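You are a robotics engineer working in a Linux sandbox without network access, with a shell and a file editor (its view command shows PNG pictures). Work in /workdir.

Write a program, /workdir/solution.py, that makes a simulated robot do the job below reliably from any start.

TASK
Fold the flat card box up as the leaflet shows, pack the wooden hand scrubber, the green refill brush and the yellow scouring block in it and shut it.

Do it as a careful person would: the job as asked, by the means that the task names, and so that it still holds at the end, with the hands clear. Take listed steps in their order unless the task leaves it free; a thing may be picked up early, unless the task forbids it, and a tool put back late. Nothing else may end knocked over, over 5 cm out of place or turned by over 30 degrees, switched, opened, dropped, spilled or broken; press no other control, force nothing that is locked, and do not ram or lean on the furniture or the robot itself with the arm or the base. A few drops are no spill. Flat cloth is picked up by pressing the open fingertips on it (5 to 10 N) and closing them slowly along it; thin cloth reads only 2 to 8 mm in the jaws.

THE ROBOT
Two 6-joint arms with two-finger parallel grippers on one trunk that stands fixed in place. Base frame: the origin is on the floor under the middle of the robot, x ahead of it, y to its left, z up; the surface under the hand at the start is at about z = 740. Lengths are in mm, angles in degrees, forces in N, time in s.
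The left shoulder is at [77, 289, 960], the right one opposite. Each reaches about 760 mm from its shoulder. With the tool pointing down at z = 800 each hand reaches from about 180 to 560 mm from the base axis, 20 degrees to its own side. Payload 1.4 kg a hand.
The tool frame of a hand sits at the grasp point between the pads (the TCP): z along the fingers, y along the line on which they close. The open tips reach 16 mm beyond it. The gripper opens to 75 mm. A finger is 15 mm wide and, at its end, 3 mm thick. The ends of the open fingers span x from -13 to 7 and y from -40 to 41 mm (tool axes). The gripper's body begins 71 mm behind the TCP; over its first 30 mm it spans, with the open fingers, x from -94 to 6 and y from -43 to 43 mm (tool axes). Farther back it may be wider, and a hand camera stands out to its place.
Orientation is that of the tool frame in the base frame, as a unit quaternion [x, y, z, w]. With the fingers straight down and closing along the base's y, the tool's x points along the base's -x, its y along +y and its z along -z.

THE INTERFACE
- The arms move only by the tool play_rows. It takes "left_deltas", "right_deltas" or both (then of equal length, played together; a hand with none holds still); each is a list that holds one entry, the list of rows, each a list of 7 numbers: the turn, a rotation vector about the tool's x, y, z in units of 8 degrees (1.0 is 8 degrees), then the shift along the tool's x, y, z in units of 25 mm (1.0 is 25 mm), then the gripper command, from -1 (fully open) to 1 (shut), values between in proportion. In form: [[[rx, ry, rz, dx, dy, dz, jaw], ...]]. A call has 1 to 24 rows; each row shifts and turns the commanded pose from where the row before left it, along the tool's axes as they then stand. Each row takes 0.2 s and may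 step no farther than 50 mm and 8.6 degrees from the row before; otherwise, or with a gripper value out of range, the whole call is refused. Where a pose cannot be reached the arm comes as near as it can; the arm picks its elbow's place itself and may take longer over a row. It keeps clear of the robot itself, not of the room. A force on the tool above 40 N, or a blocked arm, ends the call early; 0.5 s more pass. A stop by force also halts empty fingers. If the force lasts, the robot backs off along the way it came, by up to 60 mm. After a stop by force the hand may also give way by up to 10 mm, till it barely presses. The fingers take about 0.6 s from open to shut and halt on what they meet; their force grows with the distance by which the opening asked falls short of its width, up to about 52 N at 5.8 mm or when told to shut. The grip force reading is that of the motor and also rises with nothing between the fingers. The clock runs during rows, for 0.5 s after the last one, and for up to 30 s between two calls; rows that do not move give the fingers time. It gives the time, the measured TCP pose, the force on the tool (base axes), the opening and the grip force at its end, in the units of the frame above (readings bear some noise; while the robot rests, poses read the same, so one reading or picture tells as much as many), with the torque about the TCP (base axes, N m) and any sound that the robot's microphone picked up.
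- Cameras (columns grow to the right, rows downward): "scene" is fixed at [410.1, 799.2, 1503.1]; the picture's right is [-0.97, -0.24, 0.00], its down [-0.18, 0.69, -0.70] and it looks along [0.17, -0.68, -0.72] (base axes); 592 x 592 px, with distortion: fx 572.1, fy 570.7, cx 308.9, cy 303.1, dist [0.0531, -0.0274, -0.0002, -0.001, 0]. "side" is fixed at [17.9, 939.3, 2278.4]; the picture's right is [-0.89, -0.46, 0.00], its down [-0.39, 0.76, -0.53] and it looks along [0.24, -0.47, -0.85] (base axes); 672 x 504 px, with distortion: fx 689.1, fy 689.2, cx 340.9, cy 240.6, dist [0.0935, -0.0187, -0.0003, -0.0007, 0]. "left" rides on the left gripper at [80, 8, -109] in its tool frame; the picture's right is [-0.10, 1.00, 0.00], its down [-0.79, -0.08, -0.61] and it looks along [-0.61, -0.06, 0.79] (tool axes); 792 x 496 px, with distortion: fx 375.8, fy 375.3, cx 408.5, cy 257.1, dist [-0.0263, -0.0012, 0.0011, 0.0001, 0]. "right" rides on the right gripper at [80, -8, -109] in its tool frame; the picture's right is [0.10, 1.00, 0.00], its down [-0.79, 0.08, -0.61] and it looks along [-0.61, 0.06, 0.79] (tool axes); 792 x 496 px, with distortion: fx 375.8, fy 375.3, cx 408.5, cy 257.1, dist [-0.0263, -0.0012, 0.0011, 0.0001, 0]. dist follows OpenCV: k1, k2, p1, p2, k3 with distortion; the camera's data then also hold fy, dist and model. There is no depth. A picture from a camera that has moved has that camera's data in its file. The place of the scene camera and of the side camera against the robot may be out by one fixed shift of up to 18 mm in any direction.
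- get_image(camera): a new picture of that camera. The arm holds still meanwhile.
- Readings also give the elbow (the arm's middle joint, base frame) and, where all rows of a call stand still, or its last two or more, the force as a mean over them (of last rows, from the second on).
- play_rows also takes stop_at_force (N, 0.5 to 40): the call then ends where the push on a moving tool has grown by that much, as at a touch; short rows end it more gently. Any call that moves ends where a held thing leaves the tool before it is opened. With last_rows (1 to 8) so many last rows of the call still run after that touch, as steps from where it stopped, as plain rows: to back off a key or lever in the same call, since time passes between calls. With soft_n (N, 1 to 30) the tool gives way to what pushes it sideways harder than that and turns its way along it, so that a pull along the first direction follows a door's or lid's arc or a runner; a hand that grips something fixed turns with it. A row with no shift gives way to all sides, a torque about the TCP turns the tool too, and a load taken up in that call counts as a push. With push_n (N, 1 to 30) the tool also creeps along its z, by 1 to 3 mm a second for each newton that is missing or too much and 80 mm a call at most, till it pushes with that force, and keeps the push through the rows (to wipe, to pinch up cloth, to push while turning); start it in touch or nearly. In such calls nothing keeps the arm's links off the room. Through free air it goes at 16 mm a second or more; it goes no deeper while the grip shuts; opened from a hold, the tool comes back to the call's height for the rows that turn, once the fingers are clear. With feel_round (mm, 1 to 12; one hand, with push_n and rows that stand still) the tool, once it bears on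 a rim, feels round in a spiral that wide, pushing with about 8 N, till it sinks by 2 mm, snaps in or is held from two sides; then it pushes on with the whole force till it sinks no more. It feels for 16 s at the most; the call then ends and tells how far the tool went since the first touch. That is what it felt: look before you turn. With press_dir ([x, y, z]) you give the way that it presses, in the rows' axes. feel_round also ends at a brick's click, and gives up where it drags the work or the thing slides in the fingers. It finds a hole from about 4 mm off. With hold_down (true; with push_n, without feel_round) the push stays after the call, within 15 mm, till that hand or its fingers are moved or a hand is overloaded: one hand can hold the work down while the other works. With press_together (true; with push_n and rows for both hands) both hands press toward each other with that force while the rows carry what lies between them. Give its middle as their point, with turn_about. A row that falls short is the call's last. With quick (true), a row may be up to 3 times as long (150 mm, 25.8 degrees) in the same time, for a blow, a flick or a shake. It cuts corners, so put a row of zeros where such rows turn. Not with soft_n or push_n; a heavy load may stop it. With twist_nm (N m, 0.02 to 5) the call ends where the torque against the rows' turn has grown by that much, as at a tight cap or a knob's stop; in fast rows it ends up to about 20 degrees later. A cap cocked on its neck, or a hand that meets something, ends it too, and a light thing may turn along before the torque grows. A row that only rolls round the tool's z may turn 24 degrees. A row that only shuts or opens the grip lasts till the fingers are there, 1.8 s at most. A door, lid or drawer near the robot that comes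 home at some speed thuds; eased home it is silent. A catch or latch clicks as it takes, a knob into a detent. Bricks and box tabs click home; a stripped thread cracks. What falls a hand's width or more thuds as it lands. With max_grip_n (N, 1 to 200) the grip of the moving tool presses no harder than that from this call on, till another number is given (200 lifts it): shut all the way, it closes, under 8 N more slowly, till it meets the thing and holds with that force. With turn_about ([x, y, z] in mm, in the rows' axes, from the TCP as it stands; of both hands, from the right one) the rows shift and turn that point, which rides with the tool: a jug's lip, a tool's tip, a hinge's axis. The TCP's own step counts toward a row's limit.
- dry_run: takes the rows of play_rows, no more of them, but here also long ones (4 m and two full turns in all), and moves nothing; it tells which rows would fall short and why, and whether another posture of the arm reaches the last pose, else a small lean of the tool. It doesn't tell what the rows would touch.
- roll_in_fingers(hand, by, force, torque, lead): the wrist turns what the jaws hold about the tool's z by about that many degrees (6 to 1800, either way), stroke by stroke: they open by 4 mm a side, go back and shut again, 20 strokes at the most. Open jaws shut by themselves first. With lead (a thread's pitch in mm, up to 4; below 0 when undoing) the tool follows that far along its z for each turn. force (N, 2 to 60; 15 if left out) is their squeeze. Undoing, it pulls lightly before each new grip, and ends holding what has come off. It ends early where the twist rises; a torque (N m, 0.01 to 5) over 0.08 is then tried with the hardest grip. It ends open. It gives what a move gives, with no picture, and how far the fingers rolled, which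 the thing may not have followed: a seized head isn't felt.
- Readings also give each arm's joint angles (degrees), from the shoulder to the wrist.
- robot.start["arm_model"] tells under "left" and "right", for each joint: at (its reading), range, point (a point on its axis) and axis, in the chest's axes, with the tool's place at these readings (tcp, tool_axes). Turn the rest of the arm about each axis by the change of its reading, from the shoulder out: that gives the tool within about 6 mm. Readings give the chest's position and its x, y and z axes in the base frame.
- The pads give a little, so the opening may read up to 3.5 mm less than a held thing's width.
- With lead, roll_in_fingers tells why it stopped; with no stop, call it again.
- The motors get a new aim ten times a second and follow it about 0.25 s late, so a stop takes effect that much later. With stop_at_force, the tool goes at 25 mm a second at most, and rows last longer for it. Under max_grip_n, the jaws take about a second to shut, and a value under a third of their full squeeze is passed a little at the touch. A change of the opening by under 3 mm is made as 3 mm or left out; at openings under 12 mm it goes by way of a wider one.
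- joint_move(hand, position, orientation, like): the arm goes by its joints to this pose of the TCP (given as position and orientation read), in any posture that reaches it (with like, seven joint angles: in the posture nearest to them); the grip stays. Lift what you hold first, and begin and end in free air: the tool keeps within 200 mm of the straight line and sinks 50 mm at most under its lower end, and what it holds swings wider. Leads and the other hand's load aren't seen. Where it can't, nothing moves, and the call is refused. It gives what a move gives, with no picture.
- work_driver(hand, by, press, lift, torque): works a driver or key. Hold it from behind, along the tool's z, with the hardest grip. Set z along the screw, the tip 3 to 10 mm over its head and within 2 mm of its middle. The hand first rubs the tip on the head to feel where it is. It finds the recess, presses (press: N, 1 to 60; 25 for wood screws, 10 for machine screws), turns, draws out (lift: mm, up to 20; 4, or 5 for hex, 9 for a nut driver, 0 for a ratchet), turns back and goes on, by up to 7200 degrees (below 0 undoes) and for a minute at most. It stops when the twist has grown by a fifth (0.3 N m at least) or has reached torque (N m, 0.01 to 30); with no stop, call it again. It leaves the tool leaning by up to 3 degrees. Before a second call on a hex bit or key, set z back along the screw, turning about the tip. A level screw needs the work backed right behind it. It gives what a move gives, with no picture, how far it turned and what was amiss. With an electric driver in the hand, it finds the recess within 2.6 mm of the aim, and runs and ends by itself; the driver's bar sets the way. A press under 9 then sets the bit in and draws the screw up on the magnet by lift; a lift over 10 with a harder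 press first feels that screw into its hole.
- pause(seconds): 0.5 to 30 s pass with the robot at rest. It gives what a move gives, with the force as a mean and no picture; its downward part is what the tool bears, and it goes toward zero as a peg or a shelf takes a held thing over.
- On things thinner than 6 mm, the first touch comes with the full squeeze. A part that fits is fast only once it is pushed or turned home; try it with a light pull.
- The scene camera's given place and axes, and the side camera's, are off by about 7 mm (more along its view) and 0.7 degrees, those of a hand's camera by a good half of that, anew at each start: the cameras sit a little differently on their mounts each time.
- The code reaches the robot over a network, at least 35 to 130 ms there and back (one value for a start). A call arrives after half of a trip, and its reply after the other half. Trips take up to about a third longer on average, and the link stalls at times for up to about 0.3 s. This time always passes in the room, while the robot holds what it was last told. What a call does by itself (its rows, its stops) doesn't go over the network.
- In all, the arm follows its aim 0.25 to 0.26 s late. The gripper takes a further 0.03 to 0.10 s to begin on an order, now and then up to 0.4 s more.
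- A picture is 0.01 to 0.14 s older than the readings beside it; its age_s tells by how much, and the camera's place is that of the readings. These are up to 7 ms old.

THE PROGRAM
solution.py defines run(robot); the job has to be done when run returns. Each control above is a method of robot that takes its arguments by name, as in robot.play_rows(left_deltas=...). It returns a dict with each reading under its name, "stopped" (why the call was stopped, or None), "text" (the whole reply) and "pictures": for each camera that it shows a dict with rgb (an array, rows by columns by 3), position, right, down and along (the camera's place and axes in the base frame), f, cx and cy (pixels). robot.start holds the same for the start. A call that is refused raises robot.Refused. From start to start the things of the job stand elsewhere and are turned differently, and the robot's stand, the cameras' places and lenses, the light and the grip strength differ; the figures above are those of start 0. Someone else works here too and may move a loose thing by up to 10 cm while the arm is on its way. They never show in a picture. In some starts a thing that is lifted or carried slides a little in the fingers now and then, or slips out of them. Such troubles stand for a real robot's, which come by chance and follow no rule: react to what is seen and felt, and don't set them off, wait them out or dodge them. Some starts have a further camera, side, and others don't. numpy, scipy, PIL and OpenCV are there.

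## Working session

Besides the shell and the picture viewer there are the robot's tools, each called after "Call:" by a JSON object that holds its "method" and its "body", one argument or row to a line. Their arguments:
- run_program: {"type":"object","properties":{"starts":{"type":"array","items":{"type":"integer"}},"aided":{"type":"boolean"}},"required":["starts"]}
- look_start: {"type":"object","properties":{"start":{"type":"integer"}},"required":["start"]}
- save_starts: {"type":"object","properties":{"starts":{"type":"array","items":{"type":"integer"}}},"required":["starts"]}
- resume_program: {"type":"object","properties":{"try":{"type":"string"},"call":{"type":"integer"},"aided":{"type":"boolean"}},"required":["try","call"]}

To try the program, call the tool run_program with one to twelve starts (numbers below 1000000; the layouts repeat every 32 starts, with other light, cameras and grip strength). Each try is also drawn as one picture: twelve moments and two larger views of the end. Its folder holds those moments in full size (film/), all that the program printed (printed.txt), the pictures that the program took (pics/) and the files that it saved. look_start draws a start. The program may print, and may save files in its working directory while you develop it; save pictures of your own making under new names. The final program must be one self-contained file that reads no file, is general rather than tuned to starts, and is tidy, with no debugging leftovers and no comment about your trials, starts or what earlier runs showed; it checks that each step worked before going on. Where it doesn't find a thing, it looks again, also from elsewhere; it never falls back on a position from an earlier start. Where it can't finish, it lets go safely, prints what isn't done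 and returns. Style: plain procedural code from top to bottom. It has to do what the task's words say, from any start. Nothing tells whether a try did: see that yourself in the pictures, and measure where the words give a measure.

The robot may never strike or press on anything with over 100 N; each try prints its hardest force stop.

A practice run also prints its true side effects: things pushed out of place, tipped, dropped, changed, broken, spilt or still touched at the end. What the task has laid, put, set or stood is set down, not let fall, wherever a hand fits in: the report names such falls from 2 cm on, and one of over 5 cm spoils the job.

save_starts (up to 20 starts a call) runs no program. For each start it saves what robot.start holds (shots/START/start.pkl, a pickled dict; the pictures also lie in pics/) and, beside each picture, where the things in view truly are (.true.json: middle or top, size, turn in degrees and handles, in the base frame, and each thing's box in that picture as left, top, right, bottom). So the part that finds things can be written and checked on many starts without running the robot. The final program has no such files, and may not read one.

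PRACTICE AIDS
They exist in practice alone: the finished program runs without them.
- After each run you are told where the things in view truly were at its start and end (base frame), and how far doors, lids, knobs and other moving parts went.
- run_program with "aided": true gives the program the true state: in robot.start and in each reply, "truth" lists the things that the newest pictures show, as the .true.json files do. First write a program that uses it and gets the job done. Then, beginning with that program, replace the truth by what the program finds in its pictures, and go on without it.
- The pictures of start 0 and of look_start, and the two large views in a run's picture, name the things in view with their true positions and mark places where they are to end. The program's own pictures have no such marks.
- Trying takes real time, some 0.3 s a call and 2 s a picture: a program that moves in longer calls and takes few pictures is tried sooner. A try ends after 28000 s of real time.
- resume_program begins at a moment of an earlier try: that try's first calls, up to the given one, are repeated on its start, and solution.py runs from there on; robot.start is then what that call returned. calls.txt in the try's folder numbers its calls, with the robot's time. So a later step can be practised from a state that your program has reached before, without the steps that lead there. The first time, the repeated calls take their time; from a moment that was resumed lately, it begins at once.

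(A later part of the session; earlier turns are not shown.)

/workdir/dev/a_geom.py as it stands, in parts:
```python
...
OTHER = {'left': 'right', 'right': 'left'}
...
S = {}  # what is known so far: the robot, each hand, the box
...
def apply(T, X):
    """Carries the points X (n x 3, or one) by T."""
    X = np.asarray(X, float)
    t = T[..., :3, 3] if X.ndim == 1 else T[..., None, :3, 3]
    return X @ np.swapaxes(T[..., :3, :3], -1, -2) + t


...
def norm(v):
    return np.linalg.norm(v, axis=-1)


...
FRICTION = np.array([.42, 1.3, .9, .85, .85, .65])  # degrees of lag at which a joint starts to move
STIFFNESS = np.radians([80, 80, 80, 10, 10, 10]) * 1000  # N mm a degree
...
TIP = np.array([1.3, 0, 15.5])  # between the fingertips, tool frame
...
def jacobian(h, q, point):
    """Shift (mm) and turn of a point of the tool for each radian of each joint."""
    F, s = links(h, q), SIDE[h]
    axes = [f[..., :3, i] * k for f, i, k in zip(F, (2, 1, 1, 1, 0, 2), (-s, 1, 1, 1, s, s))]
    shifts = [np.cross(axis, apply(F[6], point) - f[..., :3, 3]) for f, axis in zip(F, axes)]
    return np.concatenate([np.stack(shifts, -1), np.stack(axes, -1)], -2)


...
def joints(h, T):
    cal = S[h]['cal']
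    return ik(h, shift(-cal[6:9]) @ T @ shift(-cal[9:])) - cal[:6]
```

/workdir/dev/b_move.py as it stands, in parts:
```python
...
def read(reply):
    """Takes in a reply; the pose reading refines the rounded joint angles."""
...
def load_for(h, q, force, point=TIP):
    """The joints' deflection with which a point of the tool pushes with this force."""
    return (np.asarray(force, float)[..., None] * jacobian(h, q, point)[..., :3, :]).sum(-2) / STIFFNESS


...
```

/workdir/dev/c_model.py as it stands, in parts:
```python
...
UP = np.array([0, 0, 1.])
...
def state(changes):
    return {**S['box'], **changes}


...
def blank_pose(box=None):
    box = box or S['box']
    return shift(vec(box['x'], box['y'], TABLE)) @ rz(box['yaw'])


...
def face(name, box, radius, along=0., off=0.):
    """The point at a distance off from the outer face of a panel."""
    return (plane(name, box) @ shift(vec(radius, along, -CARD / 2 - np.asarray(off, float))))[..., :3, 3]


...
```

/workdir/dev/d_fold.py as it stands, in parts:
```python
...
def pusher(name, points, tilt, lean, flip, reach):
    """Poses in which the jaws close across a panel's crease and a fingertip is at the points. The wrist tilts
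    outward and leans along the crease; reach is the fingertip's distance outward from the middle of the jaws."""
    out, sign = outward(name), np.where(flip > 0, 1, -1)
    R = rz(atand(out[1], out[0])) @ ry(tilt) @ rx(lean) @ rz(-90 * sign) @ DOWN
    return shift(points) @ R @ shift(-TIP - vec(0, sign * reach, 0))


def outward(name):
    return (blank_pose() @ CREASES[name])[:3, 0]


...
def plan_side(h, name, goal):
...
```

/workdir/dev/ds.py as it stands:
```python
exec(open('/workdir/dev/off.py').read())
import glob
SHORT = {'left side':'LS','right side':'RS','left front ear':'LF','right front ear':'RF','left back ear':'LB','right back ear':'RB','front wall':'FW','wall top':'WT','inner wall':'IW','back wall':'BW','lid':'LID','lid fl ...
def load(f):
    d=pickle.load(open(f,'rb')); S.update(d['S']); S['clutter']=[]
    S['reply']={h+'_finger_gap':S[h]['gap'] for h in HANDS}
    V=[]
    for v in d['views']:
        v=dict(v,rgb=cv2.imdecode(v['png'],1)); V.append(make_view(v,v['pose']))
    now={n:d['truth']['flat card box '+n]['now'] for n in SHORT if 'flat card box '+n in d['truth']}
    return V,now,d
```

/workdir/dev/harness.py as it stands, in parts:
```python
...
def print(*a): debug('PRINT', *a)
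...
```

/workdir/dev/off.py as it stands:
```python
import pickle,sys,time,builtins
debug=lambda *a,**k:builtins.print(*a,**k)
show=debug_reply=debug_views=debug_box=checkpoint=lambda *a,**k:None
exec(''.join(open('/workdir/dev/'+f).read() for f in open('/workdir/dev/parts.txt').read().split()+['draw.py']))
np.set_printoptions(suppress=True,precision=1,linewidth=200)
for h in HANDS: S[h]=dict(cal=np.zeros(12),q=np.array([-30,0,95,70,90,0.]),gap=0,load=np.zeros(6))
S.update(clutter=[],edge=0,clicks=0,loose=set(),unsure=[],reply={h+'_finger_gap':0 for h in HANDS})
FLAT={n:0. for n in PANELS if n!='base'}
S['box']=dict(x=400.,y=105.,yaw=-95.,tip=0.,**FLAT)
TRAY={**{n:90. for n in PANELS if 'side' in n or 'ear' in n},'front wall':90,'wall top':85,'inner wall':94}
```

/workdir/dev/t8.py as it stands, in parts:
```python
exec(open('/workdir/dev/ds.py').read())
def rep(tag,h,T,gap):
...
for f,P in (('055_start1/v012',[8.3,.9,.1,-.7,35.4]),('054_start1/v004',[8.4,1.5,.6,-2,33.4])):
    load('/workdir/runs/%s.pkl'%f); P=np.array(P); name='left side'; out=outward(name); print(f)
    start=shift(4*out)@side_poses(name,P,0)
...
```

```bash
cd /workdir/runs; cat 055_start8/log.txt | cut -c1-250 | grep -v "cal view\|glance\|spot" | sed -n 1,125p
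```

```text
blank 299 [411, 337, -140]
cal [-0.1 -0.3  0.2  3.7 -1.2  0.2  8.2  2.6 -4.8 -0.8 -0.6 -0.9] [ 0.1  0.1  0.5 -1.1  0.2  0.3 -8.2 -2.6  1.   1.   1.   0.4] 14 [1.  1.5 1.6 1.2 1.4 0.8 0.5 2.5 0.7 1.2 3.  3.7 0.4 0.8]
CHECKPOINT 0 107.9 real 113 cpu 20
== right side 151 right [ 16.  -15.   -0.6  25.   38.1] -0.53
    holds tip [ -4.8 -49.    3.1] F [-5. -1. 15.]
    table tip [153.7  25.1   5. ] F [-2.  1.  8.]
    bears tip [132.8  35.3   7.7] F [12.  1. -1.]
    pried err [-14.9  -5.6  -4.4]  tip [169.2  24.4  40.9] F [-7. -1.  0.]
    table tip [153.9  26.6   5.4] F [6. 2. 8.]
    bears tip [123.3  35.3  22.5] F [ 3. -0.  0.]
 [36 3.0N r32]PRINT the right hand is far off its path
  #4 look 0.83 at 409 338 -132 err [-10.6   0.8   0.6] RF=1 RB=2
  in place left side -1.9
  place [ 430.   317.5 -132.1] -2.12
  place [ 410.   377.5 -132.1] -4.5
  place [ 430.   437.5 -132.1] -6.71
== left side 151 left [ 10.9 -14.7  -0.7  17.6  28.3] -1.9
    holds tip [ 9.6 51.6 13.1] F [ 8.  0. 15.]
    table tip [-154.9  -19.6    2.1] F [ 6. -2.  7.]
    bears tip [-148.   -19.1    3.4] F [-12.  -2.   1.]
    pried err [ 1.4 12.8 -2.6]  tip [-163.6  -19.2   38.9] F [ 5. -0.  1.]
    table tip [-173.5  -15.9    4.9] F [-1. -1.  8.]
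    bears tip [-157.9  -16.4    5.8] F [-8. -2.  3.]
 [4 3.0N r61] [28 1.9N r42] [49 0.8N r37] [66 0.2N r39] [85 0.0N r39] [108 0.0N r37] [132 0.0N r39] [157 0.0N r40]    over err [ 0.9 12.4 -2.8]  tip [-60.9 -17.9  23.4] F [-5.  1. -2.]
  #9 look 0.82 at 409 329 -129 err [-6.9  1.9  0.5] LS=2 LF=1 LB=-1 RB=2
  in place left side -1.9
  place [ 410.   329.2 -128.8] -1.9
  place [ 430.   429.2 -128.8] -4.94
== left side 151 left [  8.1 -15.    0.2  12.2  25. ] -1.9
    holds tip [10.2 53.3 11.8] F [ 4.  0. 16.]
    table tip [-154.3  -13.2    1.4] F [ 1. -1.  9.]
    bears tip [-147.   -11.6    3.8] F [-14.   1.   2.]
    pried err [ 9.3  6.4 -3.1]  tip [-164.6  -15.4   38.9] F [ 7. -3.  1.]
    table tip [-185.9   -4.6    2.2] F [ 5. -6. 15.]
    bears tip [-177.3    4.6    8.3] F [-6. -0.  4.]
 [7 3.0N r81] [31 2.0N r47] [51 0.8N r38] [67 0.2N r42] [85 0.0N r38] [108 0.0N r37] [132 0.0N r39] [158 0.0N r41]    over err [ 9.1  5.9 -3.3]  tip [-59.7 -13.1  20.6] F [-5.  2. -1.]
  #14 look 0.81 at 401 324 -125 err [-8.9  3.2  0.6] LS=1 LF=1 LB=-1 RB=3(-0)
  in place left side -1.78
  place [ 410.   284.1 -125.2] -0.27
  drag left [  9.2 -40.   -0. ] [-0.  39.9 49.1] -0.0
  #16 look 0.78 at 409 300 -126 err [-9.6  0.3  0.4] LF=1 RF=-1 LB=1 RB=3(0)
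== right side 151 right [16.   0.6 -0.5 14.6 37.6] -0.43
    holds tip [-16.8 -61.1   1.2] F [-3. -1. 21.]
    table tip [156.2  16.    2.4] F [2. 0. 8.]
    bears tip [155.1  17.    0.4] F [22.  1.  2.]
    pried err [-7.5  2.3 -0.6] RS=16 RB=0 tip [172.4  13.2  33.9] F [-2.  1. -2.]
    table tip [155.3  16.3   3. ] F [2. 0. 8.]
    bears tip [136.7  17.2  10. ] F [5. 2. 1.]
 [12 3.0N r41] [35 2.7N r39] [45 3.0N r41] [53 3.6N r40] [65 4.1N r39] [81 4.2N r39] [98 4.2N r39] [118 3.7N r43] [135 4.0N r44] [142 6.1N r45] [144 7.7N r45] [145 8.9N r45] [146 10.0N r46] [148 10.8N r45] [152 11.0N r46]    over err [-7.3  2.7 -0.6]
  #21 look 0.88 at 412 298 -125 err [-7.8 -1.3  0.3] RS=85 LF=1 RF=-26 LB=1 RB=-25
  in place left side -2.51
  place [405 120 -95] -0.29
  route [ 412.3  298.2 -125.4] [405 120 -95] [-0.8 -0.2 -4.8] [18. 18. 25. 28. 29. 29. 29. 29. 27. 25. 21. 15.]
  carry left right side [30.   0.3  0.1 -0.4] 2 -0.0
 [1N 2.2] [1N 2.2] [1N 2.2] [1N 2.2]    led tip [97.9  1.5 32.8] F [-5. -5.  3.]
  #23 look 0.82 at 405 127 -95 err [-12.4  -1.6   0.5] RS=83 LF=1 RF=-28 LB=2 RB=-24
== left side 151 left [ 8.   0.   0.5 -0.3 38.1] -0.32
    holds tip [ 12.3 -57.2   8.5] F [ 5. -3. 27.]
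    table tip [-154.8    0.7   -1. ] F [ 0. -1.  9.]
    bears tip [-145.3    0.4   -0.2] F [-9. -3.  2.]
    pried err [-11.1   3.2   2.2]  tip [-168.4   -2.    35.3] F [ 1. -2. -1.]
    table tip [-157.5    1.2    1.4] F [ 1. -5.  6.]
    bears tip [-145.3   -1.     2. ] F [-7.  4.  4.]
 [3 3.0N r49] [24 1.0N r44] [42 0.7N r39] [59 0.4N r40] [77 0.1N r42] [94 0.0N r40] [113 0.0N r40] [130 0.0N r41] [149 0.0N r40] [152 0.0N r41]    over err [-11.5   2.7   2.2]  tip [-61.5  -0.7  22.4] F [-1.  0. -3.]
  #28 look 0.78 at 409 128 -96 err [-10.9   0.1   0.3] LS=1 RS=82 RF=-27 LB=2 RB=-25
== left side 151 left [ 8.   0.   0.5 -0.3 38.1] -0.36
    holds tip [ 18.2 -58.7   4.8] F [ 3. -2. 28.]
    table tip [-153.9    0.8   -0.8] F [-0.  1.  8.]
    bears tip [-146.6    0.5   -0.1] F [-11.  -3.   3.]
    pried err [-9.9 -0.5  0.4] LS=14 tip [-169.4   -1.9   36.5] F [ 0. -2. -1.]
    table tip [-156.5    1.3    1. ] F [ 1. -3.  7.]
    bears tip [-135.9   -3.7    2.7] F [-4.  2. -2.]
 [5 3.0N r39] [25 2.3N r43] [40 3.1N r41] [57 3.6N r41] [70 4.4N r41] [91 3.9N r42] [110 3.5N r42] [129 2.5N r40] [141 4.3N r39] [145 6.6N r40] [145 8.3N r40] [148 9.5N r40] [149 10.2N r40] [148 10.8N r40] [150 11.6N r40]    over err [-9.9 -1.2  0.5]
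  #33 look 0.86 at 411 127 -97 err [-9.5 -1.9  0.4] LS=88 RS=84 LF=-15 RF=-27 LB=-14 RB=-25
CHECKPOINT 1 747.1 real 962 cpu 72
== left front ear 160 left [ -4.6  30.7 101.  -32.7 -21.5 -61.2] -0.82
    holds tip [42.4 70.   7.6] F [ 3. -2. 25.]
 [-2 0.5N] [30 0.9N] [63 0.6N] [95 1.5N]PRINT the left hand is far off its path
  #36 look 0.82 at 412 130 -96 err [-9.6  1.   0.5] LS=86 RS=83 LF=54 RF=-26 LB=-14 RB=-26
== left front ear 160 left [  2.5  38.1 112.9 -30.2 -21.9 -45.4] -0.67
    holds tip [35.1 22.7  7.2] F [ 4. -2. 25.]
 [55 0.3N] [76 0.0N] [97 0.3N] [118 2.1N]PRINT the left hand is far off its path
  #39 look 0.82 at 413 127 -97 err [-8.8 -1.7  0.4] LS=81 RS=84 LF=66 RF=-25 LB=-13 RB=-25
== left front ear 160 left [ -6.1  29.8  97.7 -30.  -23.3 -36.6] -0.78
    holds tip [47.1 57.   7.5] F [ 1. -2. 25.]
 [65 0.0N] [84 0.3N] [103 1.2N] [122 1.3N] [141 1.4N] [160 1.0N]    over err [-7.4 -3.8  0.3] LS=72 LF=164 tip [-77.5 -29.6   8.4] F [ 1.  2. -2.]
  #43 look 0.82 at 412 130 -96 err [-10.2   0.5   0.7] LS=71 RS=83 LF=90 RF=-26 LB=-14 RB=-25
== left back ear 160 left [   5.6   25.7   67.2   -0.1  -15.  -101.3] -0.39
    holds tip [ 39.  -62.    2.2] F [ 2. -1. 27.]
 [-1 0.5N] [31 1.5N] [63 1.5N] [95 1.6N] [128 1.6N] [160 2.0N]    over err [ 7.2 -1.7  0.1] LS=74 LB=166 tip [-81.1  29.9   7.7] F [ 1. -5.  0.]
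  #47 look 0.79 at 413 128 -97 err [-8.6 -1.1  0.2] LS=73 RS=83 LF=89 RF=-26 LB=88 RB=-25
== right front ear 160 right [ 13.  -45.  133.6 -35.6   2.5   4.3] -0.56
    holds tip [-19.9   9.5   3.3] F [-2.  0. 25.]
 [-11 0.4N] [23 0.5N] [57 0.9N] [91 1.2N] [126 2.1N] [160 1.3N]    over err [-8.3 -1.4 -0.6] RS=80 RF=166 tip [ 79.3 -30.8   9.2] F [ 5. -1.  4.]
  #51 look 0.87 at 412 129 -97 err [-9.5 -0.6  0.3] LS=75 RS=77(80) LF=88(91) RF=88(91) LB=88 RB=-25
  in place right back ear -1.47
  place [405 120 -95] -1.35
  place [ 405  120 -111] -1.63
  place [385 120 -79] -1.54
  place [ 385  160 -103] -1.17
  place [365 120 -95] -0.99
  route [412.3 129.1 -96.6] [365 120 -95] [-0.5  0.4 -1.9] [18. 20. 25. 25. 27. 27. 25. 25. 25. 25. 25. 21.]
  carry right right side [30.  -0.2 -0.1 -0.5] 2 -0.0
 [0N 2.2] [0N 2.2]    led tip [103.   -0.2  31.5] F [-3.  4.  1.]
  #53 look 0.86 at 364 118 -96 err [-9.  -1.9  0.3] LS=74 RS=75 LF=90 RF=88(91) LB=89(86) RB=-19
== right back ear 160 right [ -2.3 -33.6 -16.5   1.6  -4.   73.2] -0.95
    holds tip [-71.  111.2   3.7] F [-3. -0. 25.]
 [-6 0.4N] [27 0.4N] [61 0.6N] [94 0.4N] [127 0.2N] [160 0.3N]    over err [-8.3 -1.3  0.5] RS=83 RF=91 LB=86 RB=161 tip [76.3 31.8  4.8] F [-2.  2. -2.]
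  #57 look 0.88 at 364 118 -96 err [-9.  -1.9  0.1] LS=74 RS=79(82) LF=88(91) RF=87(91) LB=89(86) RB=92(87)
CHECKPOINT 2 1160.6 real 1485 cpu 111
== left side 93 left left side [30.  -0.1  0.2  0.5] -0.0
 [0N 2.2]    led tip [-93.8  -0.4  31.9] F [-1. -5.  2.]
  #59 look 0.87 at 362 119 -96 err [-9.7  0.3  0.4] LS=90 RS=79(82) LF=88(91) RF=85(91) LB=89 RB=91(87)
== right side 93 right right side [30.  -2.2 -3.3 -0.2] -0.0
 [0N 2.2]    led tip [95.1 -0.8 32.1] F [ 5. -4.  2.]
  #61 look 0.89 at 361 120 -97 err [-9.8 -2.2  0.2] LS=89 RS=89 LF=88(91) RF=87(91) LB=89 RB=91(87)
CHECKPOINT 3 1217.5 real 1541 cpu 114
  in place front wall -8.4
  place [380 200   0] -3.63
  place [400 200 -16] -3.29
  place [340 200   0] -0.81
  route [361.4 120.  -96.9] [340 200   0] [ 1.6 57.   7.8] [45. 45. 40. 46. 40. 36. 34. 18. 16. 20. 18. 15.]
  carry left right side [30.  -0.2 -0.1 -0.5] 4 -0.0
 [1N 2.2] [1N 2.2] [1N 2.2] [2N 2.2] [2N 2.2] [2N 2.2] [2N 2.2]    led tip [96.4  1.3 30.6] F [ 3. -1. -1.]
  #63 look 0.93 at 336 201 1 err [-7.4 -1.4  0.7] LS=87 RS=89 LF=86(91) RF=89 LB=88 RB=89
```

```bash
cd /workdir/runs; cat 055_start0/log.txt | cut -c1-200 | grep -v "cal view\|glance\|spot" | sed -n '/CHECKPOINT 3/,$p' | head -40; echo ------; cat 055_start8/log.txt | cut -c1-200 | grep -v "cal view\|glance\|spot" | sed -n '126,175p'; ls 055_start0/*.png | tail -8
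```

```text
CHECKPOINT 3 1119.8 real 1393 cpu 110
  in place front wall -7.24
  place [380 160  -8] -0.27
  route [422.8 159.2 -86.4] [380 160  -8] [ 1.2 -0.   3.7] [25. 32. 25. 18. 36. 43. 46. 49. 46. 36. 32. 15.]
  carry left left side [30.  -0.2 -0.1  0.4] 4 -0.0
 [0N 2.3] [0N 2.3] [1N 2.3] [1N 2.3] [1N 2.3]    led tip [-94.2   0.2  32.4] F [ 3. -0. -0.]
  #57 look 0.73 at 381 161 -7 err [-4.6 -2.6  0.3] LS=87 RS=92(90) LF=80(85) RF=91 LB=85 RB=92
== front wall 0 right [ 8.2  6.8 -0.4 -2.3] -0.28
    holds tip [-3.6 59.4  5.3] F [-1.  3. 26.]
    table tip [  -3.4 -192.8   -0.1] F [ 2.  2. 11.]
    bears tip [  -4.2 -190.6   -0.4] F [ -4. -15.   4.]
    pried err [-6.6 -0.9  0.8] RS=90 LF=84 RB=89 FW=7 WT=28 tip [  -2.3 -182.9   69.1] F [ 1.  4. -0.]
    k1 1N gap 0 tip [  -1.7 -168.2   33.3] F [ 0. -2. -3.]
    k2 2N gap 0 err [-6.4 -0.8  0.9] RS=90 LF=84 RB=89 FW=24 WT=45 IW=5 tip [  -3.4 -142.3   65.7] F [ 0. -3. -3.]
    k3 1N gap 24 tip [  -4.7 -104.4   84.2] F [-3. -6.  2.]
    k4 1N gap 52 tip [ -0.7 -84.6  79.6] F [-0.  0.  5.]
    k5 3N gap 54 tip [ -3.8 -60.   77.3] F [-1. -2.  9.]
    k6 9N gap 54 tip [ -4.2 -51.1  75. ] F [-3. -8. 17.]
    k7 16N gap 50 tip [ -4.2 -48.6  69.6] F [-2. -8. 20.]
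PRINT the right hand is far off its path
  #62 look 0.21 at 375 181 1 err [88.3 79.5  0.9] LS=88 RS=87(89) LF=82(85) RF=89(92) LB=85 RB=90 FW=92(29) WT=0(11) IW=0(-5)
  #63 look 0.12 at 390 171 -8 err [126.1  36.8   4.9] LS=84(87) RS=85(89) LF=75(85) RF=91 LB=85 RB=90 FW=78(40) WT=64(15) IW=64(-4)
  #64 look 0.13 at 237 166 2 err [-52.  194.7 -59.9] LS=88 RS=93(89) LF=78(86) RF=92 LB=85 RB=93(88) FW=29(24) WT=46(9) IW=47(-5)
PRINT the box is not to be seen as it should be. Not done: rolling the front wall, folding the back wall, folding the wings in, laying the tray down, folding the flap in, packing, shutting the lid
  ODD thud None []
------
== front wall 0 right [ 8.3 12.  -1.  -8.5] -0.81
    holds tip [-2.3 57.2  3.2] F [-0.  2. 25.]
    table tip [  -8.9 -191.4    1.2] F [-1. -0. 10.]
    bears tip [ -11.9 -191.3    0.5] F [ -4. -15.   2.]
    pried err [-8.2  1.2  0.7] LF=91 FW=12 WT=26 tip [  -9.4 -184.3   71.6] F [ 3.  4. -1.]
    k1 1N gap 0 tip [  -8.1 -168.1   34.2] F [-1. -0. -2.]
    k2 1N gap 0 err [-8.2  1.4  0.7] LF=91 FW=28 WT=38 IW=5 tip [  -9.8 -141.6   66. ] F [ 1. -2. -3.]
    k3 1N gap 24 tip [  -8.8 -105.1   83.2] F [-3. -5.  2.]
    k4 1N gap 52 tip [ -5.3 -83.8  79.8] F [0. 0. 4.]
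    k5 0N gap 56 tip [ -4.5 -63.6  70.7] F [-0. -1.  4.]
    k6 4N gap 53 tip [ -6.3 -57.7  59. ] F [-0. -3.  8.]
    k7 5N gap 48 tip [ -6.8 -57.3  43.9] F [-3. -8.  7.]
    k8 6N gap 38 tip [ -7.2 -60.4  35.8] F [ 1. -4.  9.]
  ODD None stopped in row 7 (right hand): the held thing left the tool; the commanded pose is now the measured one []
    k9 8N gap 27 err [-8.1  1.3  0.8] LS=90 LF=90 FW=90 WT=98 IW=46 tip [ -7.9 -66.1  33.1] F [-0. -8. 10.]
    squeezed gap 16.5 err [-8.2  0.8  0.7] LF=90 FW=90 WT=91 IW=70 tip [ -4.7 -70.8  37.6] F [3. 3. 1.]
    strip 10 gap 17.6 tip [ -5.7 -71.   34.8] F [-1. -5. 13.]
    strip 20 gap 18.1 tip [ -4.4 -70.4  34.6] F [-1. -2. 23.]
    squeezed gap 14.3 err [-8.2  1.5  0.8] LF=91 FW=90 WT=83 IW=81 tip [ -6.  -71.9  36.9] F [3. 3. 2.]
    strip 10 gap 14.6 tip [ -5.9 -71.6  38.2] F [ 2.  2. 16.]
    strip 20 gap 14.6 tip [ -5.1 -71.1  40. ] F [-1. -0. 22.]
    squeezed gap 13.2 err [-8.2  1.5  0.8] LF=90 FW=90 WT=83 IW=81 tip [ -5.7 -72.8  38.8] F [ 1. -1.  5.]
    strip 10 gap 13.8 tip [ -5.3 -71.8  40.9] F [ 3.  2. 16.]
    strip 20 gap 16.5 tip [ -5.7 -71.5  33.9] F [-0. -1. 21.]
  #72 look 0.79 at 337 201 0 err [-6.6 -0.9  0.6] LS=85(88) RS=92 LF=86(89) RF=89 LB=92(86) RB=89 FW=43(52) WT=88(58) IW=87(52)
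== front wall 0 right [ 7.9  3.  -0.4 -8.5] -0.35
    holds tip [-14.6  56.9   3.5] F [ 1.  6. 24.]
    k1 1N gap 0 tip [-11.6 -87.8  13.5] F [ 0.  0. -4.]
    k2 1N gap 0 err [-12.5   2.2   0.3] LS=88 LF=89 LB=86 FW=63 WT=57 IW=52 tip [-10.2 -89.7  17.3] F [-1. -2. -3.]
    k3 2N gap 24 tip [-11.8 -95.7  13. ] F [-3. -8.  1.]
    k4 6N gap 50 tip [-11.3 -98.2  14.9] F [  2. -10.  14.]
    k5 17N gap 54 tip [-10.4 -98.2  18.8] F [ -0. -15.  21.]
    k6 17N gap 55 tip [ -9.1 -99.2  17.3] F [ -5. -21.  16.]
    k7 11N gap 48 tip [  -7.9 -100.8   11. ] F [ -4. -14.  10.]
    k8 9N gap 39 tip [  -7.6 -103.6    9.7] F [ -3. -17.   4.]
    k9 11N gap 25 err [-13.2  -1.3   0.1] RS=90 LF=104 RF=104 LB=86 FW=91 WT=56 IW=51 tip [  -7.  -105.7   16.2] F [ -0. -16.   6.]
    squeezed gap 0.0 err [-13.1  -1.2   0.1] RS=90 LF=91 LB=86 FW=63 WT=56 IW=51 tip [  -5.3 -115.2   16.5] F [ 0. -0. -1.]
  #78 look 0.93 at 335 202 1 err [-8.9 -0.4  0.7] LS=85 RS=92 LF=92 RF=89 LB=92(86) RB=90(87) FW=49(52) WT=55 IW=57(51)
== front wall 0 right [ 7.8 11.7 -0.3 -4.2] -0.33
    holds tip [-8.2 56.6  3.7] F [ 0.  4. 25.]
    k1 1N gap 0 tip [ -3.7 -82.4  59.3] F [-1. -0. -0.]
    k2 1N gap 0 err [-9.1  4.9  0.9] LS=88 RS=90 LF=96 LB=86 RB=87 FW=54 WT=63 tip [ -3.7 -79.1  56.9] F [-1.  0.  4.]
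    k3 8N gap 24 tip [ -3.3 -58.2  64.3] F [-2. -8. 16.]
PRINT the right hand is far off its path
  #82 look 0.91 at 335 201 1 err [-8.4 -0.6  0.9] LS=86 RS=94 LF=93 RF=89 LB=93(86) RB=90(87) FW=50 WT=56 IW=55(49)
== front wall 0 right [ 7.6 11.3 -0.8 -4.8] -0.49
    holds tip [-16.8  56.3   4. ] F [-1.  3. 26.]
    k1 1N gap 0 tip [ -4.3 -82.8  59.9] F [-0.  0.  2.]
    k2 1N gap 0 err [-10.6   3.8   0.7] LS=88 LB=86 RB=87 WT=64 tip [ -4.  -80.8  56.2] F [-1.  1.  5.]
    k3 8N gap 24 tip [ -3.9 -61.7  64.2] F [ -4. -11.  16.]
055_start0/s012_pried.png
055_start0/s013_over.png
055_start0/s020_over.png
055_start0/s038_over.png
055_start0/s044_over.png
055_start0/s050_over.png
055_start0/s060_pried.png
055_start0/s061_k2.png
```

```bash
cd /workdir/runs; for r in 037_start12 043_start12; do echo "=== $r"; awk '/^def run/,0' $r/solution.py | head -70; cat $r/log.txt | cut -c1-220 | tail -32; done
```

```text
=== 037_start12
def run(robot):
    restore(robot, '031_start12/ck_turned.pkl')
    step(plan_front, fold_front, 'front wall', 0, ['right'])
    show('front'); checkpoint('front')
hold left [-8. 21. 57. -1. 55.] -0.24
front wall right [ 8.  1. -0.  0.] -0.0
== front wall right -0.24
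felt 26.0 0.96 [-1.5, 2.9, 27.0]
held box [412, 134, 741] -12.0 t0 LS=87 RS=86 LF=85 RF=84 LB=90 RB=87
bears tip [  -2.1 -188.7   -1.4] F [ -3.1 -16.9   2.5]
pried box [413, 134, 741] -12.0 t0 LS=87 RS=86 LF=85 RF=84 LB=90 RB=87 WT=9 IW=-2 tip [  9.6 -97.3  84.1] F [-3.5 -5.3 -0.1]
off box [413, 134, 741] -12.0 t0 LS=87 RS=86 LF=85 RF=84 LB=90 RB=87 WT=9 IW=-2 tip [  -2.1 -185.7   68.3] F [ 3.1  4.5 -0.7]
under box [413, 133, 741] -12.0 t0 LS=87 RS=86 LF=85 RF=84 LB=90 RB=87 WT=6 IW=-2 tip [  -2.2 -185.7   -1.2] F [-2.6 -8.5  4.8]
k1 4N gap 0 box [413, 133, 741] -12.0 t0 LS=87 RS=86 LF=85 RF=84 LB=90 RB=87 FW=2 WT=30 IW=12 tip [  -1.6 -172.    36.5] F [ 0.6 -8.7  0.5]
k2 4N gap 0 box [413, 133, 741] -12.0 t0 LS=87 RS=86 LF=85 RF=84 LB=90 RB=87 FW=40 WT=26 IW=8 tip [  -1.5 -132.4   74.1] F [-0.8 -2.1 -0.9]
k3 4N gap 24 box [413, 133, 741] -12.0 t0 LS=86 RS=84 LF=87 RF=87 LB=90 RB=87 FW=72 WT=22 IW=6 tip [  0.2 -98.8  84.6] F [-4.1 -3.6  0.8]
k4 1N gap 52 box [413, 133, 741] -12.0 t0 LS=86 RS=84 LF=89 RF=89 LB=90 RB=87 FW=88 WT=22 IW=6 tip [  1.4 -82.8  77.7] F [ 1.2 -1.3  2.8]
k5 1N gap 55 box [413, 133, 741] -12.0 t0 LS=86 RS=84 LF=92 RF=92 LB=90 RB=87 FW=91 WT=32 IW=11 tip [  0.9 -66.4  67.6] F [ 0.7 -1.9  4.7]
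k6 2N gap 55 box [413, 133, 741] -12.0 t0 LS=86 RS=84 LF=96 RF=95 LB=90 RB=87 FW=91 WT=52 IW=12 tip [  0.9 -57.5  57.7] F [-1.  -4.1  5. ]
k7 6N gap 49 box [413, 133, 741] -12.0 t0 LS=86 RS=86 LF=97 RF=98 LB=90 RB=87 FW=91 WT=74 IW=14 tip [  0.8 -53.7  47.2] F [-2.6 -6.6  5. ]
k8 6N gap 39 box [413, 133, 741] -12.0 t0 LS=90 RS=90 LF=93 RF=93 LB=90 RB=87 FW=91 WT=98 IW=26 tip [  1.1 -57.2  31.6] F [ 0.1 -0.6  7.5]
LEFT TOOL [[1.6, 0.9, 3.4], [5.5, 5.1, 2.4]]
k9 13N gap 26 box [413, 133, 741] -12.0 t0 LS=90 RS=90 LF=91 RF=91 LB=90 RB=87 FW=90 WT=98 IW=51 tip [  0.8 -63.1  26.2] F [-2.7 -6.3  5.7]
down 27 box [413, 133, 741] -12.0 t0 LS=90 RS=90 LF=90 RF=90 LB=90 RB=87 FW=90 WT=98 IW=60 tip [  1.  -64.1  12.7] F [ 3.5  3.9 10.4]
down 22 box [413, 133, 741] -12.0 t0 LS=90 RS=90 LF=90 RF=90 LB=90 RB=87 FW=89 WT=97 IW=63 tip [  0.7 -65.2  12.2] F [-3.1 -5.2 13.7]
down 26 box [413, 133, 741] -12.0 t0 LS=90 RS=90 LF=90 RF=90 LB=90 RB=87 FW=89 WT=97 IW=62 tip [  1.  -64.9   3.8] F [ 3.   6.  14.6]
down 20 box [413, 133, 741] -12.0 t0 LS=90 RS=90 LF=90 RF=90 LB=90 RB=87 FW=89 WT=88 IW=76 tip [  0.1 -65.9   5.7] F [-1.1 -2.5  6. ]
squeezed gap 8.7 box [413, 132, 743] -12.0 t1 LS=90 RS=90 LF=90 RF=90 LB=90 RB=87 FW=90 WT=73 IW=108 tip [ -0.4 -72.6   6.4] F [-1.6 -3.5 -3.1]
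done box [413, 131, 741] -12.0 t0 LS=90 RS=90 LF=90 RF=90 LB=90 RB=87 FW=90 WT=70 IW=109 MOVED tip [ -3.1 -72.3  61.2] F [-0.7  0.3 -2.5]
front box [413, 131, 742] -12.0 t0 LS=90 LB=90 RB=87
CHECKPOINT front 806.0
=== 043_start12
def run(robot):
    restore(robot, '040_start12/ck_seated.pkl')
    S['box'].update({n: 90. for n in PANELS if 'side' in n or 'ear' in n}, **{'front wall': 90, 'wall top': 70, 'inner wall': 108})
    h = 'right'
    def at(z):
        return pusher('front wall', face('front wall', S['box'], z, 0, -5), 0, 0, np.array(-1), 0)
    travel(h, joints(h, backed(at(28), 60)), 30); go(h, at(28), exact=True); show('around', h, h, take=False)
    set_gap(h, 0, 10); set_gap(h, 0, 10); show('shut %.1f %.0fN' % (S['reply'][h + '_finger_gap'], S['reply'][h + '_gripper_force']), h, h, take=False)
    for grip, push in ((10, 10), (10, 20), (7, 20), (5, 20)):
        set_gap(h, 0, grip)
        q = joints(h, true_pose(h))
        follow(h, [q] * 4, None, load_for(h, q, -push * UP))
        show('grip %d push %d gap %.1f %.0fN' % (grip, push, S['reply'][h + '_finger_gap'], S['reply'][h + '_gripper_force']), h, h, take=False)
    follow(h, joints(h, true_pose(h)[None]))
    set_gap(h, 30); show('open', h, h, take=False)
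    go(h, backed(true_pose(h), 60), gap=30); set_gap(h, 0)
    T = pusher('front wall', face('front wall', S['box'], 56.5, 0, -6), 0, 0, np.array(-1), 0)
    go(h, backed(T, 8), exact=True)
    for push in (8, 15, 22):
        go(h, T, step=2, force=-push * UP); show('press %d' % push, h, h, take=False)
    go(h, backed(T, 60)); show('done', h, h); park(h); checkpoint('seated')
around box [413, 132, 742] -12.0 t0 LS=90 RS=90 LB=90 RB=87 FW=90 WT=70 IW=109 tip [ -0.5 -74.4  29.9] F [-1.8 -0.1 -1.8]
shut 9.0 9N box [412, 130, 743] -12.0 t0 LS=90 RS=90 LB=90 RB=87 FW=90 WT=70 IW=110 tip [ -0.7 -74.8  32. ] F [-1.5 -2.6  1. ]
ODD ['heard: click, click'] ['stopped', 'text', 't', "right joints allow a turn about the tool's z of", 'heard', 'truth', 'pictures']
grip 10 push 10 gap 9.3 12N box [413, 129, 742] -12.0 t0 LS=90 RS=90 LB=90 RB=87 FW=90 WT=81 IW=100 tip [  0.3 -74.5  28.3] F [ 2.   4.1 14.8]
grip 10 push 20 gap 9.3 10N box [413, 128, 741] -12.0 t0 LS=90 RS=90 LB=89 RB=87 FW=90 WT=83 IW=97 tip [  2.1 -73.9   6.5] F [ 0.4  1.3 17.3]
grip 7 push 20 gap 9.3 10N box [413, 128, 741] -12.0 t0 LS=90 RS=90 LB=89 RB=87 FW=90 WT=83 IW=97 tip [  2.2 -73.6   6.5] F [ 1.8  4.3 18.2]
grip 5 push 20 gap 9.0 8N box [413, 128, 742] -12.0 t0 LS=90 RS=90 LB=89 RB=87 FW=90 WT=83 IW=97 tip [  2.1 -73.8   6.5] F [-0.9  1.9 18.3]
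open box [413, 128, 742] -12.0 t0 LS=90 RS=90 LB=89 RB=87 FW=90 WT=83 IW=96 tip [  2.3 -74.6   9. ] F [-2.5 -2.6 -1. ]
press 8 box [413, 128, 742] -12.0 t0 LS=90 RS=90 LB=89 RB=87 FW=90 WT=83 IW=96 tip [ -0.2 -74.4  57.9] F [ 4.7  3.9 11.1]
press 15 box [413, 128, 742] -12.0 t0 LS=90 RS=90 LB=89 RB=87 FW=90 WT=83 IW=96 tip [ -0.3 -72.9  58.4] F [-2.5 -6.1 16.2]
press 22 box [413, 128, 742] -12.0 t0 LS=90 RS=90 LB=89 RB=87 FW=90 WT=85 IW=94 tip [  0.1 -73.5  58.2] F [ 0.8 -0.3 23.8]
done box [413, 128, 742] -12.0 t0 LS=90 RS=90 LB=89 RB=87 FW=90 WT=85 IW=94 MOVED [413. 128. -12.   0.] tip [  6.5 -58.5 104.1] F [ 0.5 -0.5  1.6]
CHECKPOINT seated 944.2
```

```bash
cd /workdir/runs; awk '/^def fold_front/,/^def [a-eg-z]/' 037_start12/solution.py | head -50; ls 043_start12/*.png 055_start9/s05*.png 055_start9/s04*.png
```

```text
def fold_front(h, name, P, _):
    a = np.linspace(0, 22, 13)
    pry(h, name, P, face('inner wall', with_angles(dict.fromkeys(FRONT, a)), 50.7, P[3]), np.interp(a, [2, 10], [10, 8]))
    start = shift(15 * hinge(name)[:3, 0]) @ roll_poses(P, 0)
    go(h, backed(start, 50), gap=0)
    go(h, start, exact=True)
    go(h, roll_poses(P, 0), step=5)
    show('under', h, h, take=False)
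    for k in range(len(ROLL) - 1):
        steps = k + np.arange(1, 7) / 6
        force = servo(h, roll_poses(P, steps), roll_state(steps)[3], most=9)
        show('k%d %.0fN gap %.0f' % (k + 1, force, S['reply'][h + '_finger_gap']), h, h, take=False)
    low = pusher(name, face(name, with_angles({name: 90}), 9, P[3], -5), 0, P[1], P[2], 0)
    for gap in (27, 22, 26, 20):
        q = joints(h, low)
        here = (true_pose(h) - low)[2, 3]
        follow(h, [q] * 3, [gap], load_for(h, q, -min(max(20 - .6 * here, 4), 12) * UP))
        show('down %d' % gap, h, h, take=False)
    follow(h, joints(h, true_pose(h)[None]))
    set_gap(h, 0)
    show('squeezed gap %.1f' % S['reply'][h + '_finger_gap'], h, h, take=False)
    set_gap(h, 30)
    go(h, backed(true_pose(h), 60))


# ---------------------------------------------------------------- moving the box by a wall

def pinch_poses(name, angles, place, P):
043_start12/film.png
043_start12/s00_around.png
043_start12/s01_shut_9.0_9N.png
043_start12/s02_grip_10_push_10_gap_9.3_12N.png
043_start12/s03_grip_10_push_20_gap_9.3_10N.png
043_start12/s04_grip_7_push_20_gap_9.3_10N.png
043_start12/s05_grip_5_push_20_gap_9.0_8N.png
043_start12/s06_open.png
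043_start12/s07_press_8.png
043_start12/s08_press_15.png
043_start12/s09_press_22.png
043_start12/s10_done.png
055_start9/s045_pried.png
055_start9/s046_k2.png
055_start9/s047_k9.png
055_start9/s048_squeezed.png
055_start9/s049_squeezed.png
055_start9/s050_squeezed.png
055_start9/s054_pried.png
055_start9/s055_k2.png
055_start9/s056_k9.png
055_start9/s057_squeezed.png
```

View /workdir/runs/055_start9/s050_squeezed.png

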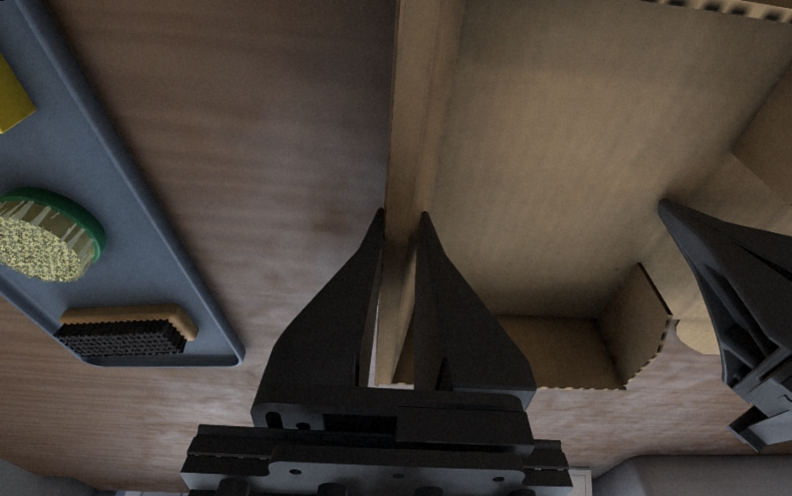

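```bash
cd /workdir/dev; cat sub.py; cat > t9.py <<'EOF'
exec(open('/workdir/dev/ds.py').read())
def slack(h,q,way):
    J=np.swapaxes(jacobian(h,q,TIP),-1,-2)
    return norm(way@np.linalg.pinv(J)[:3]*STIFFNESS*FRICTION)
for f,name,h in (('055_start8/v001','right side','right'),('055_start8/v004','left side','left'),('055_start8/v016','right side','right'),('055_start8/v023','left side','left'),('055_start1/v002','left side','left'),('055_start12/v001','left side','left'),('055_start12/v005','right side','right'),('055_start9/v001','left side','left'),('055_start9/v005','right side','right')):
    V,now,d=load('/workdir/runs/%s.pkl'%f)
    S['clutter']=pickle.load(open('/workdir/runs/%s/ck_0.pkl'%f.split('/')[0],'rb'))['clutter']
    value,h,P,spot=plan_side(h,name,151)
    T=pusher(name,face(name,state({name:0}),53.5,P[3]),P[0],P[1],P[2],37.5); q=joints(h,T)
    qh=joints(OTHER[h],blank_pose()@spot); ld=load_for(OTHER[h],qh,-20*UP)
    print(f,name,round(value,2),P,'q',q,'slack %.1f'%slack(h,q,outward(name)),'hold',apply(spot,TIP)[:2],qh,'load',np.abs(ld).max().round(1),'slack %.1f'%slack(OTHER[h],qh,UP))
EOF
OPENBLAS_NUM_THREADS=1 python3 t9.py
```

```text
def sub(f,*pairs):
    f='/workdir/dev/'+f; s=open(f).read()
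    for a,b in zip(pairs[::2],pairs[1::2]):
        assert s.count(a)==1,(f,a,s.count(a)); s=s.replace(a,b)
    open(f,'w').write(s)
def cut(f,a,b,new):
    f='/workdir/dev/'+f; s=open(f).read(); i=s.index(a); j=s.index(b,i) if b else len(s)
    open(f,'w').write(s[:i]+new+s[j:])
055_start8/v001 right side -0.53 [ 16.  -15.   -0.6  25.   38.1] q [ 54.1  71.7  46.7  43.5  78.2 101. ] slack 20.8 hold [ -4.7 -46.8] [-18.7  34.2 114.8  25.   82.6  16. ] load 4.4 slack 5.1
055_start8/v004 left side -1.76 [  8.  -10.5  -0.    5.1  25. ] q [-25.3  49.1  89.1  42.6  78.8 107.5] slack 9.5 hold [15.  52.2] [  60.6   76.4   51.7    7.7   89.  -107. ] load 21.6 slack 4.8
055_start8/v016 right side -0.27 [14.4 -0.  -0.9  4.7 35.8] q [54.3 68.3 48.8 48.9 89.8 89.9] slack 19.9 hold [-15.  -53.3] [-20.4  32.7 122.3  16.1  69.   18.9] load 8.9 slack 5.7
055_start8/v023 left side -0.29 [ 8.   0.   0.5 -0.3 38.1] q [ 7.1 42.2 99.2 34.7 83.2  1.9] slack 1.5 hold [ 12. -55.] [ 58.6  47.2  95.2  16.4  87.1 -97.5] load 11.3 slack 4.4
055_start1/v002 left side -0.42 [ 7.7  0.1  0.4 -0.7 37.1] q [ 20.2  26.2 129.5  16.4  91.2  99.5] slack 7.3 hold [-15.5 -55. ] [33.9 55.3 86.4  4.6 64.4 33.3] load 10.8 slack 4.4
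055_start12/v001 left side -0.35 [ 8.   0.   0.5 -0.3 38.1] q [  8.1  41.2 102.1  40.2  82.7  -1.3] slack 1.6 hold [15. 40.] [39.2 53.  90.9  9.6 73.1 85.9] load 11.7 slack 4.6
055_start12/v005 right side -0.34 [ 7.9 -0.1 -0.1  0.3 38. ] q [40.5 48.7 87.  37.5 85.8 45.6] slack 7.3 hold [-13.5 -45.5] [ 12.   28.8 141.4  -3.7  70.4  79.5] load 11.5 slack 8.0
055_start9/v001 left side -0.42 [ 8.   0.   0.5 -0.3 38.1] q [ -6.2  36.6 110.9  34.6  81.8  -1.3] slack 1.8 hold [ 15.  -23.4] [ 63.5  56.3  80.2  22.   92.8 -97.9] load 11.3 slack 4.1
055_start9/v005 right side -0.39 [ 8.  -0.1 -0.3 -0.2 38.3] q [43.7 68.6 48.2 60.9 83.3 44.4] slack 13.0 hold [-15.  -38.2] [ -2.3  26.2 140.   10.3  71.   93.5] load 11.7 slack 7.6
```

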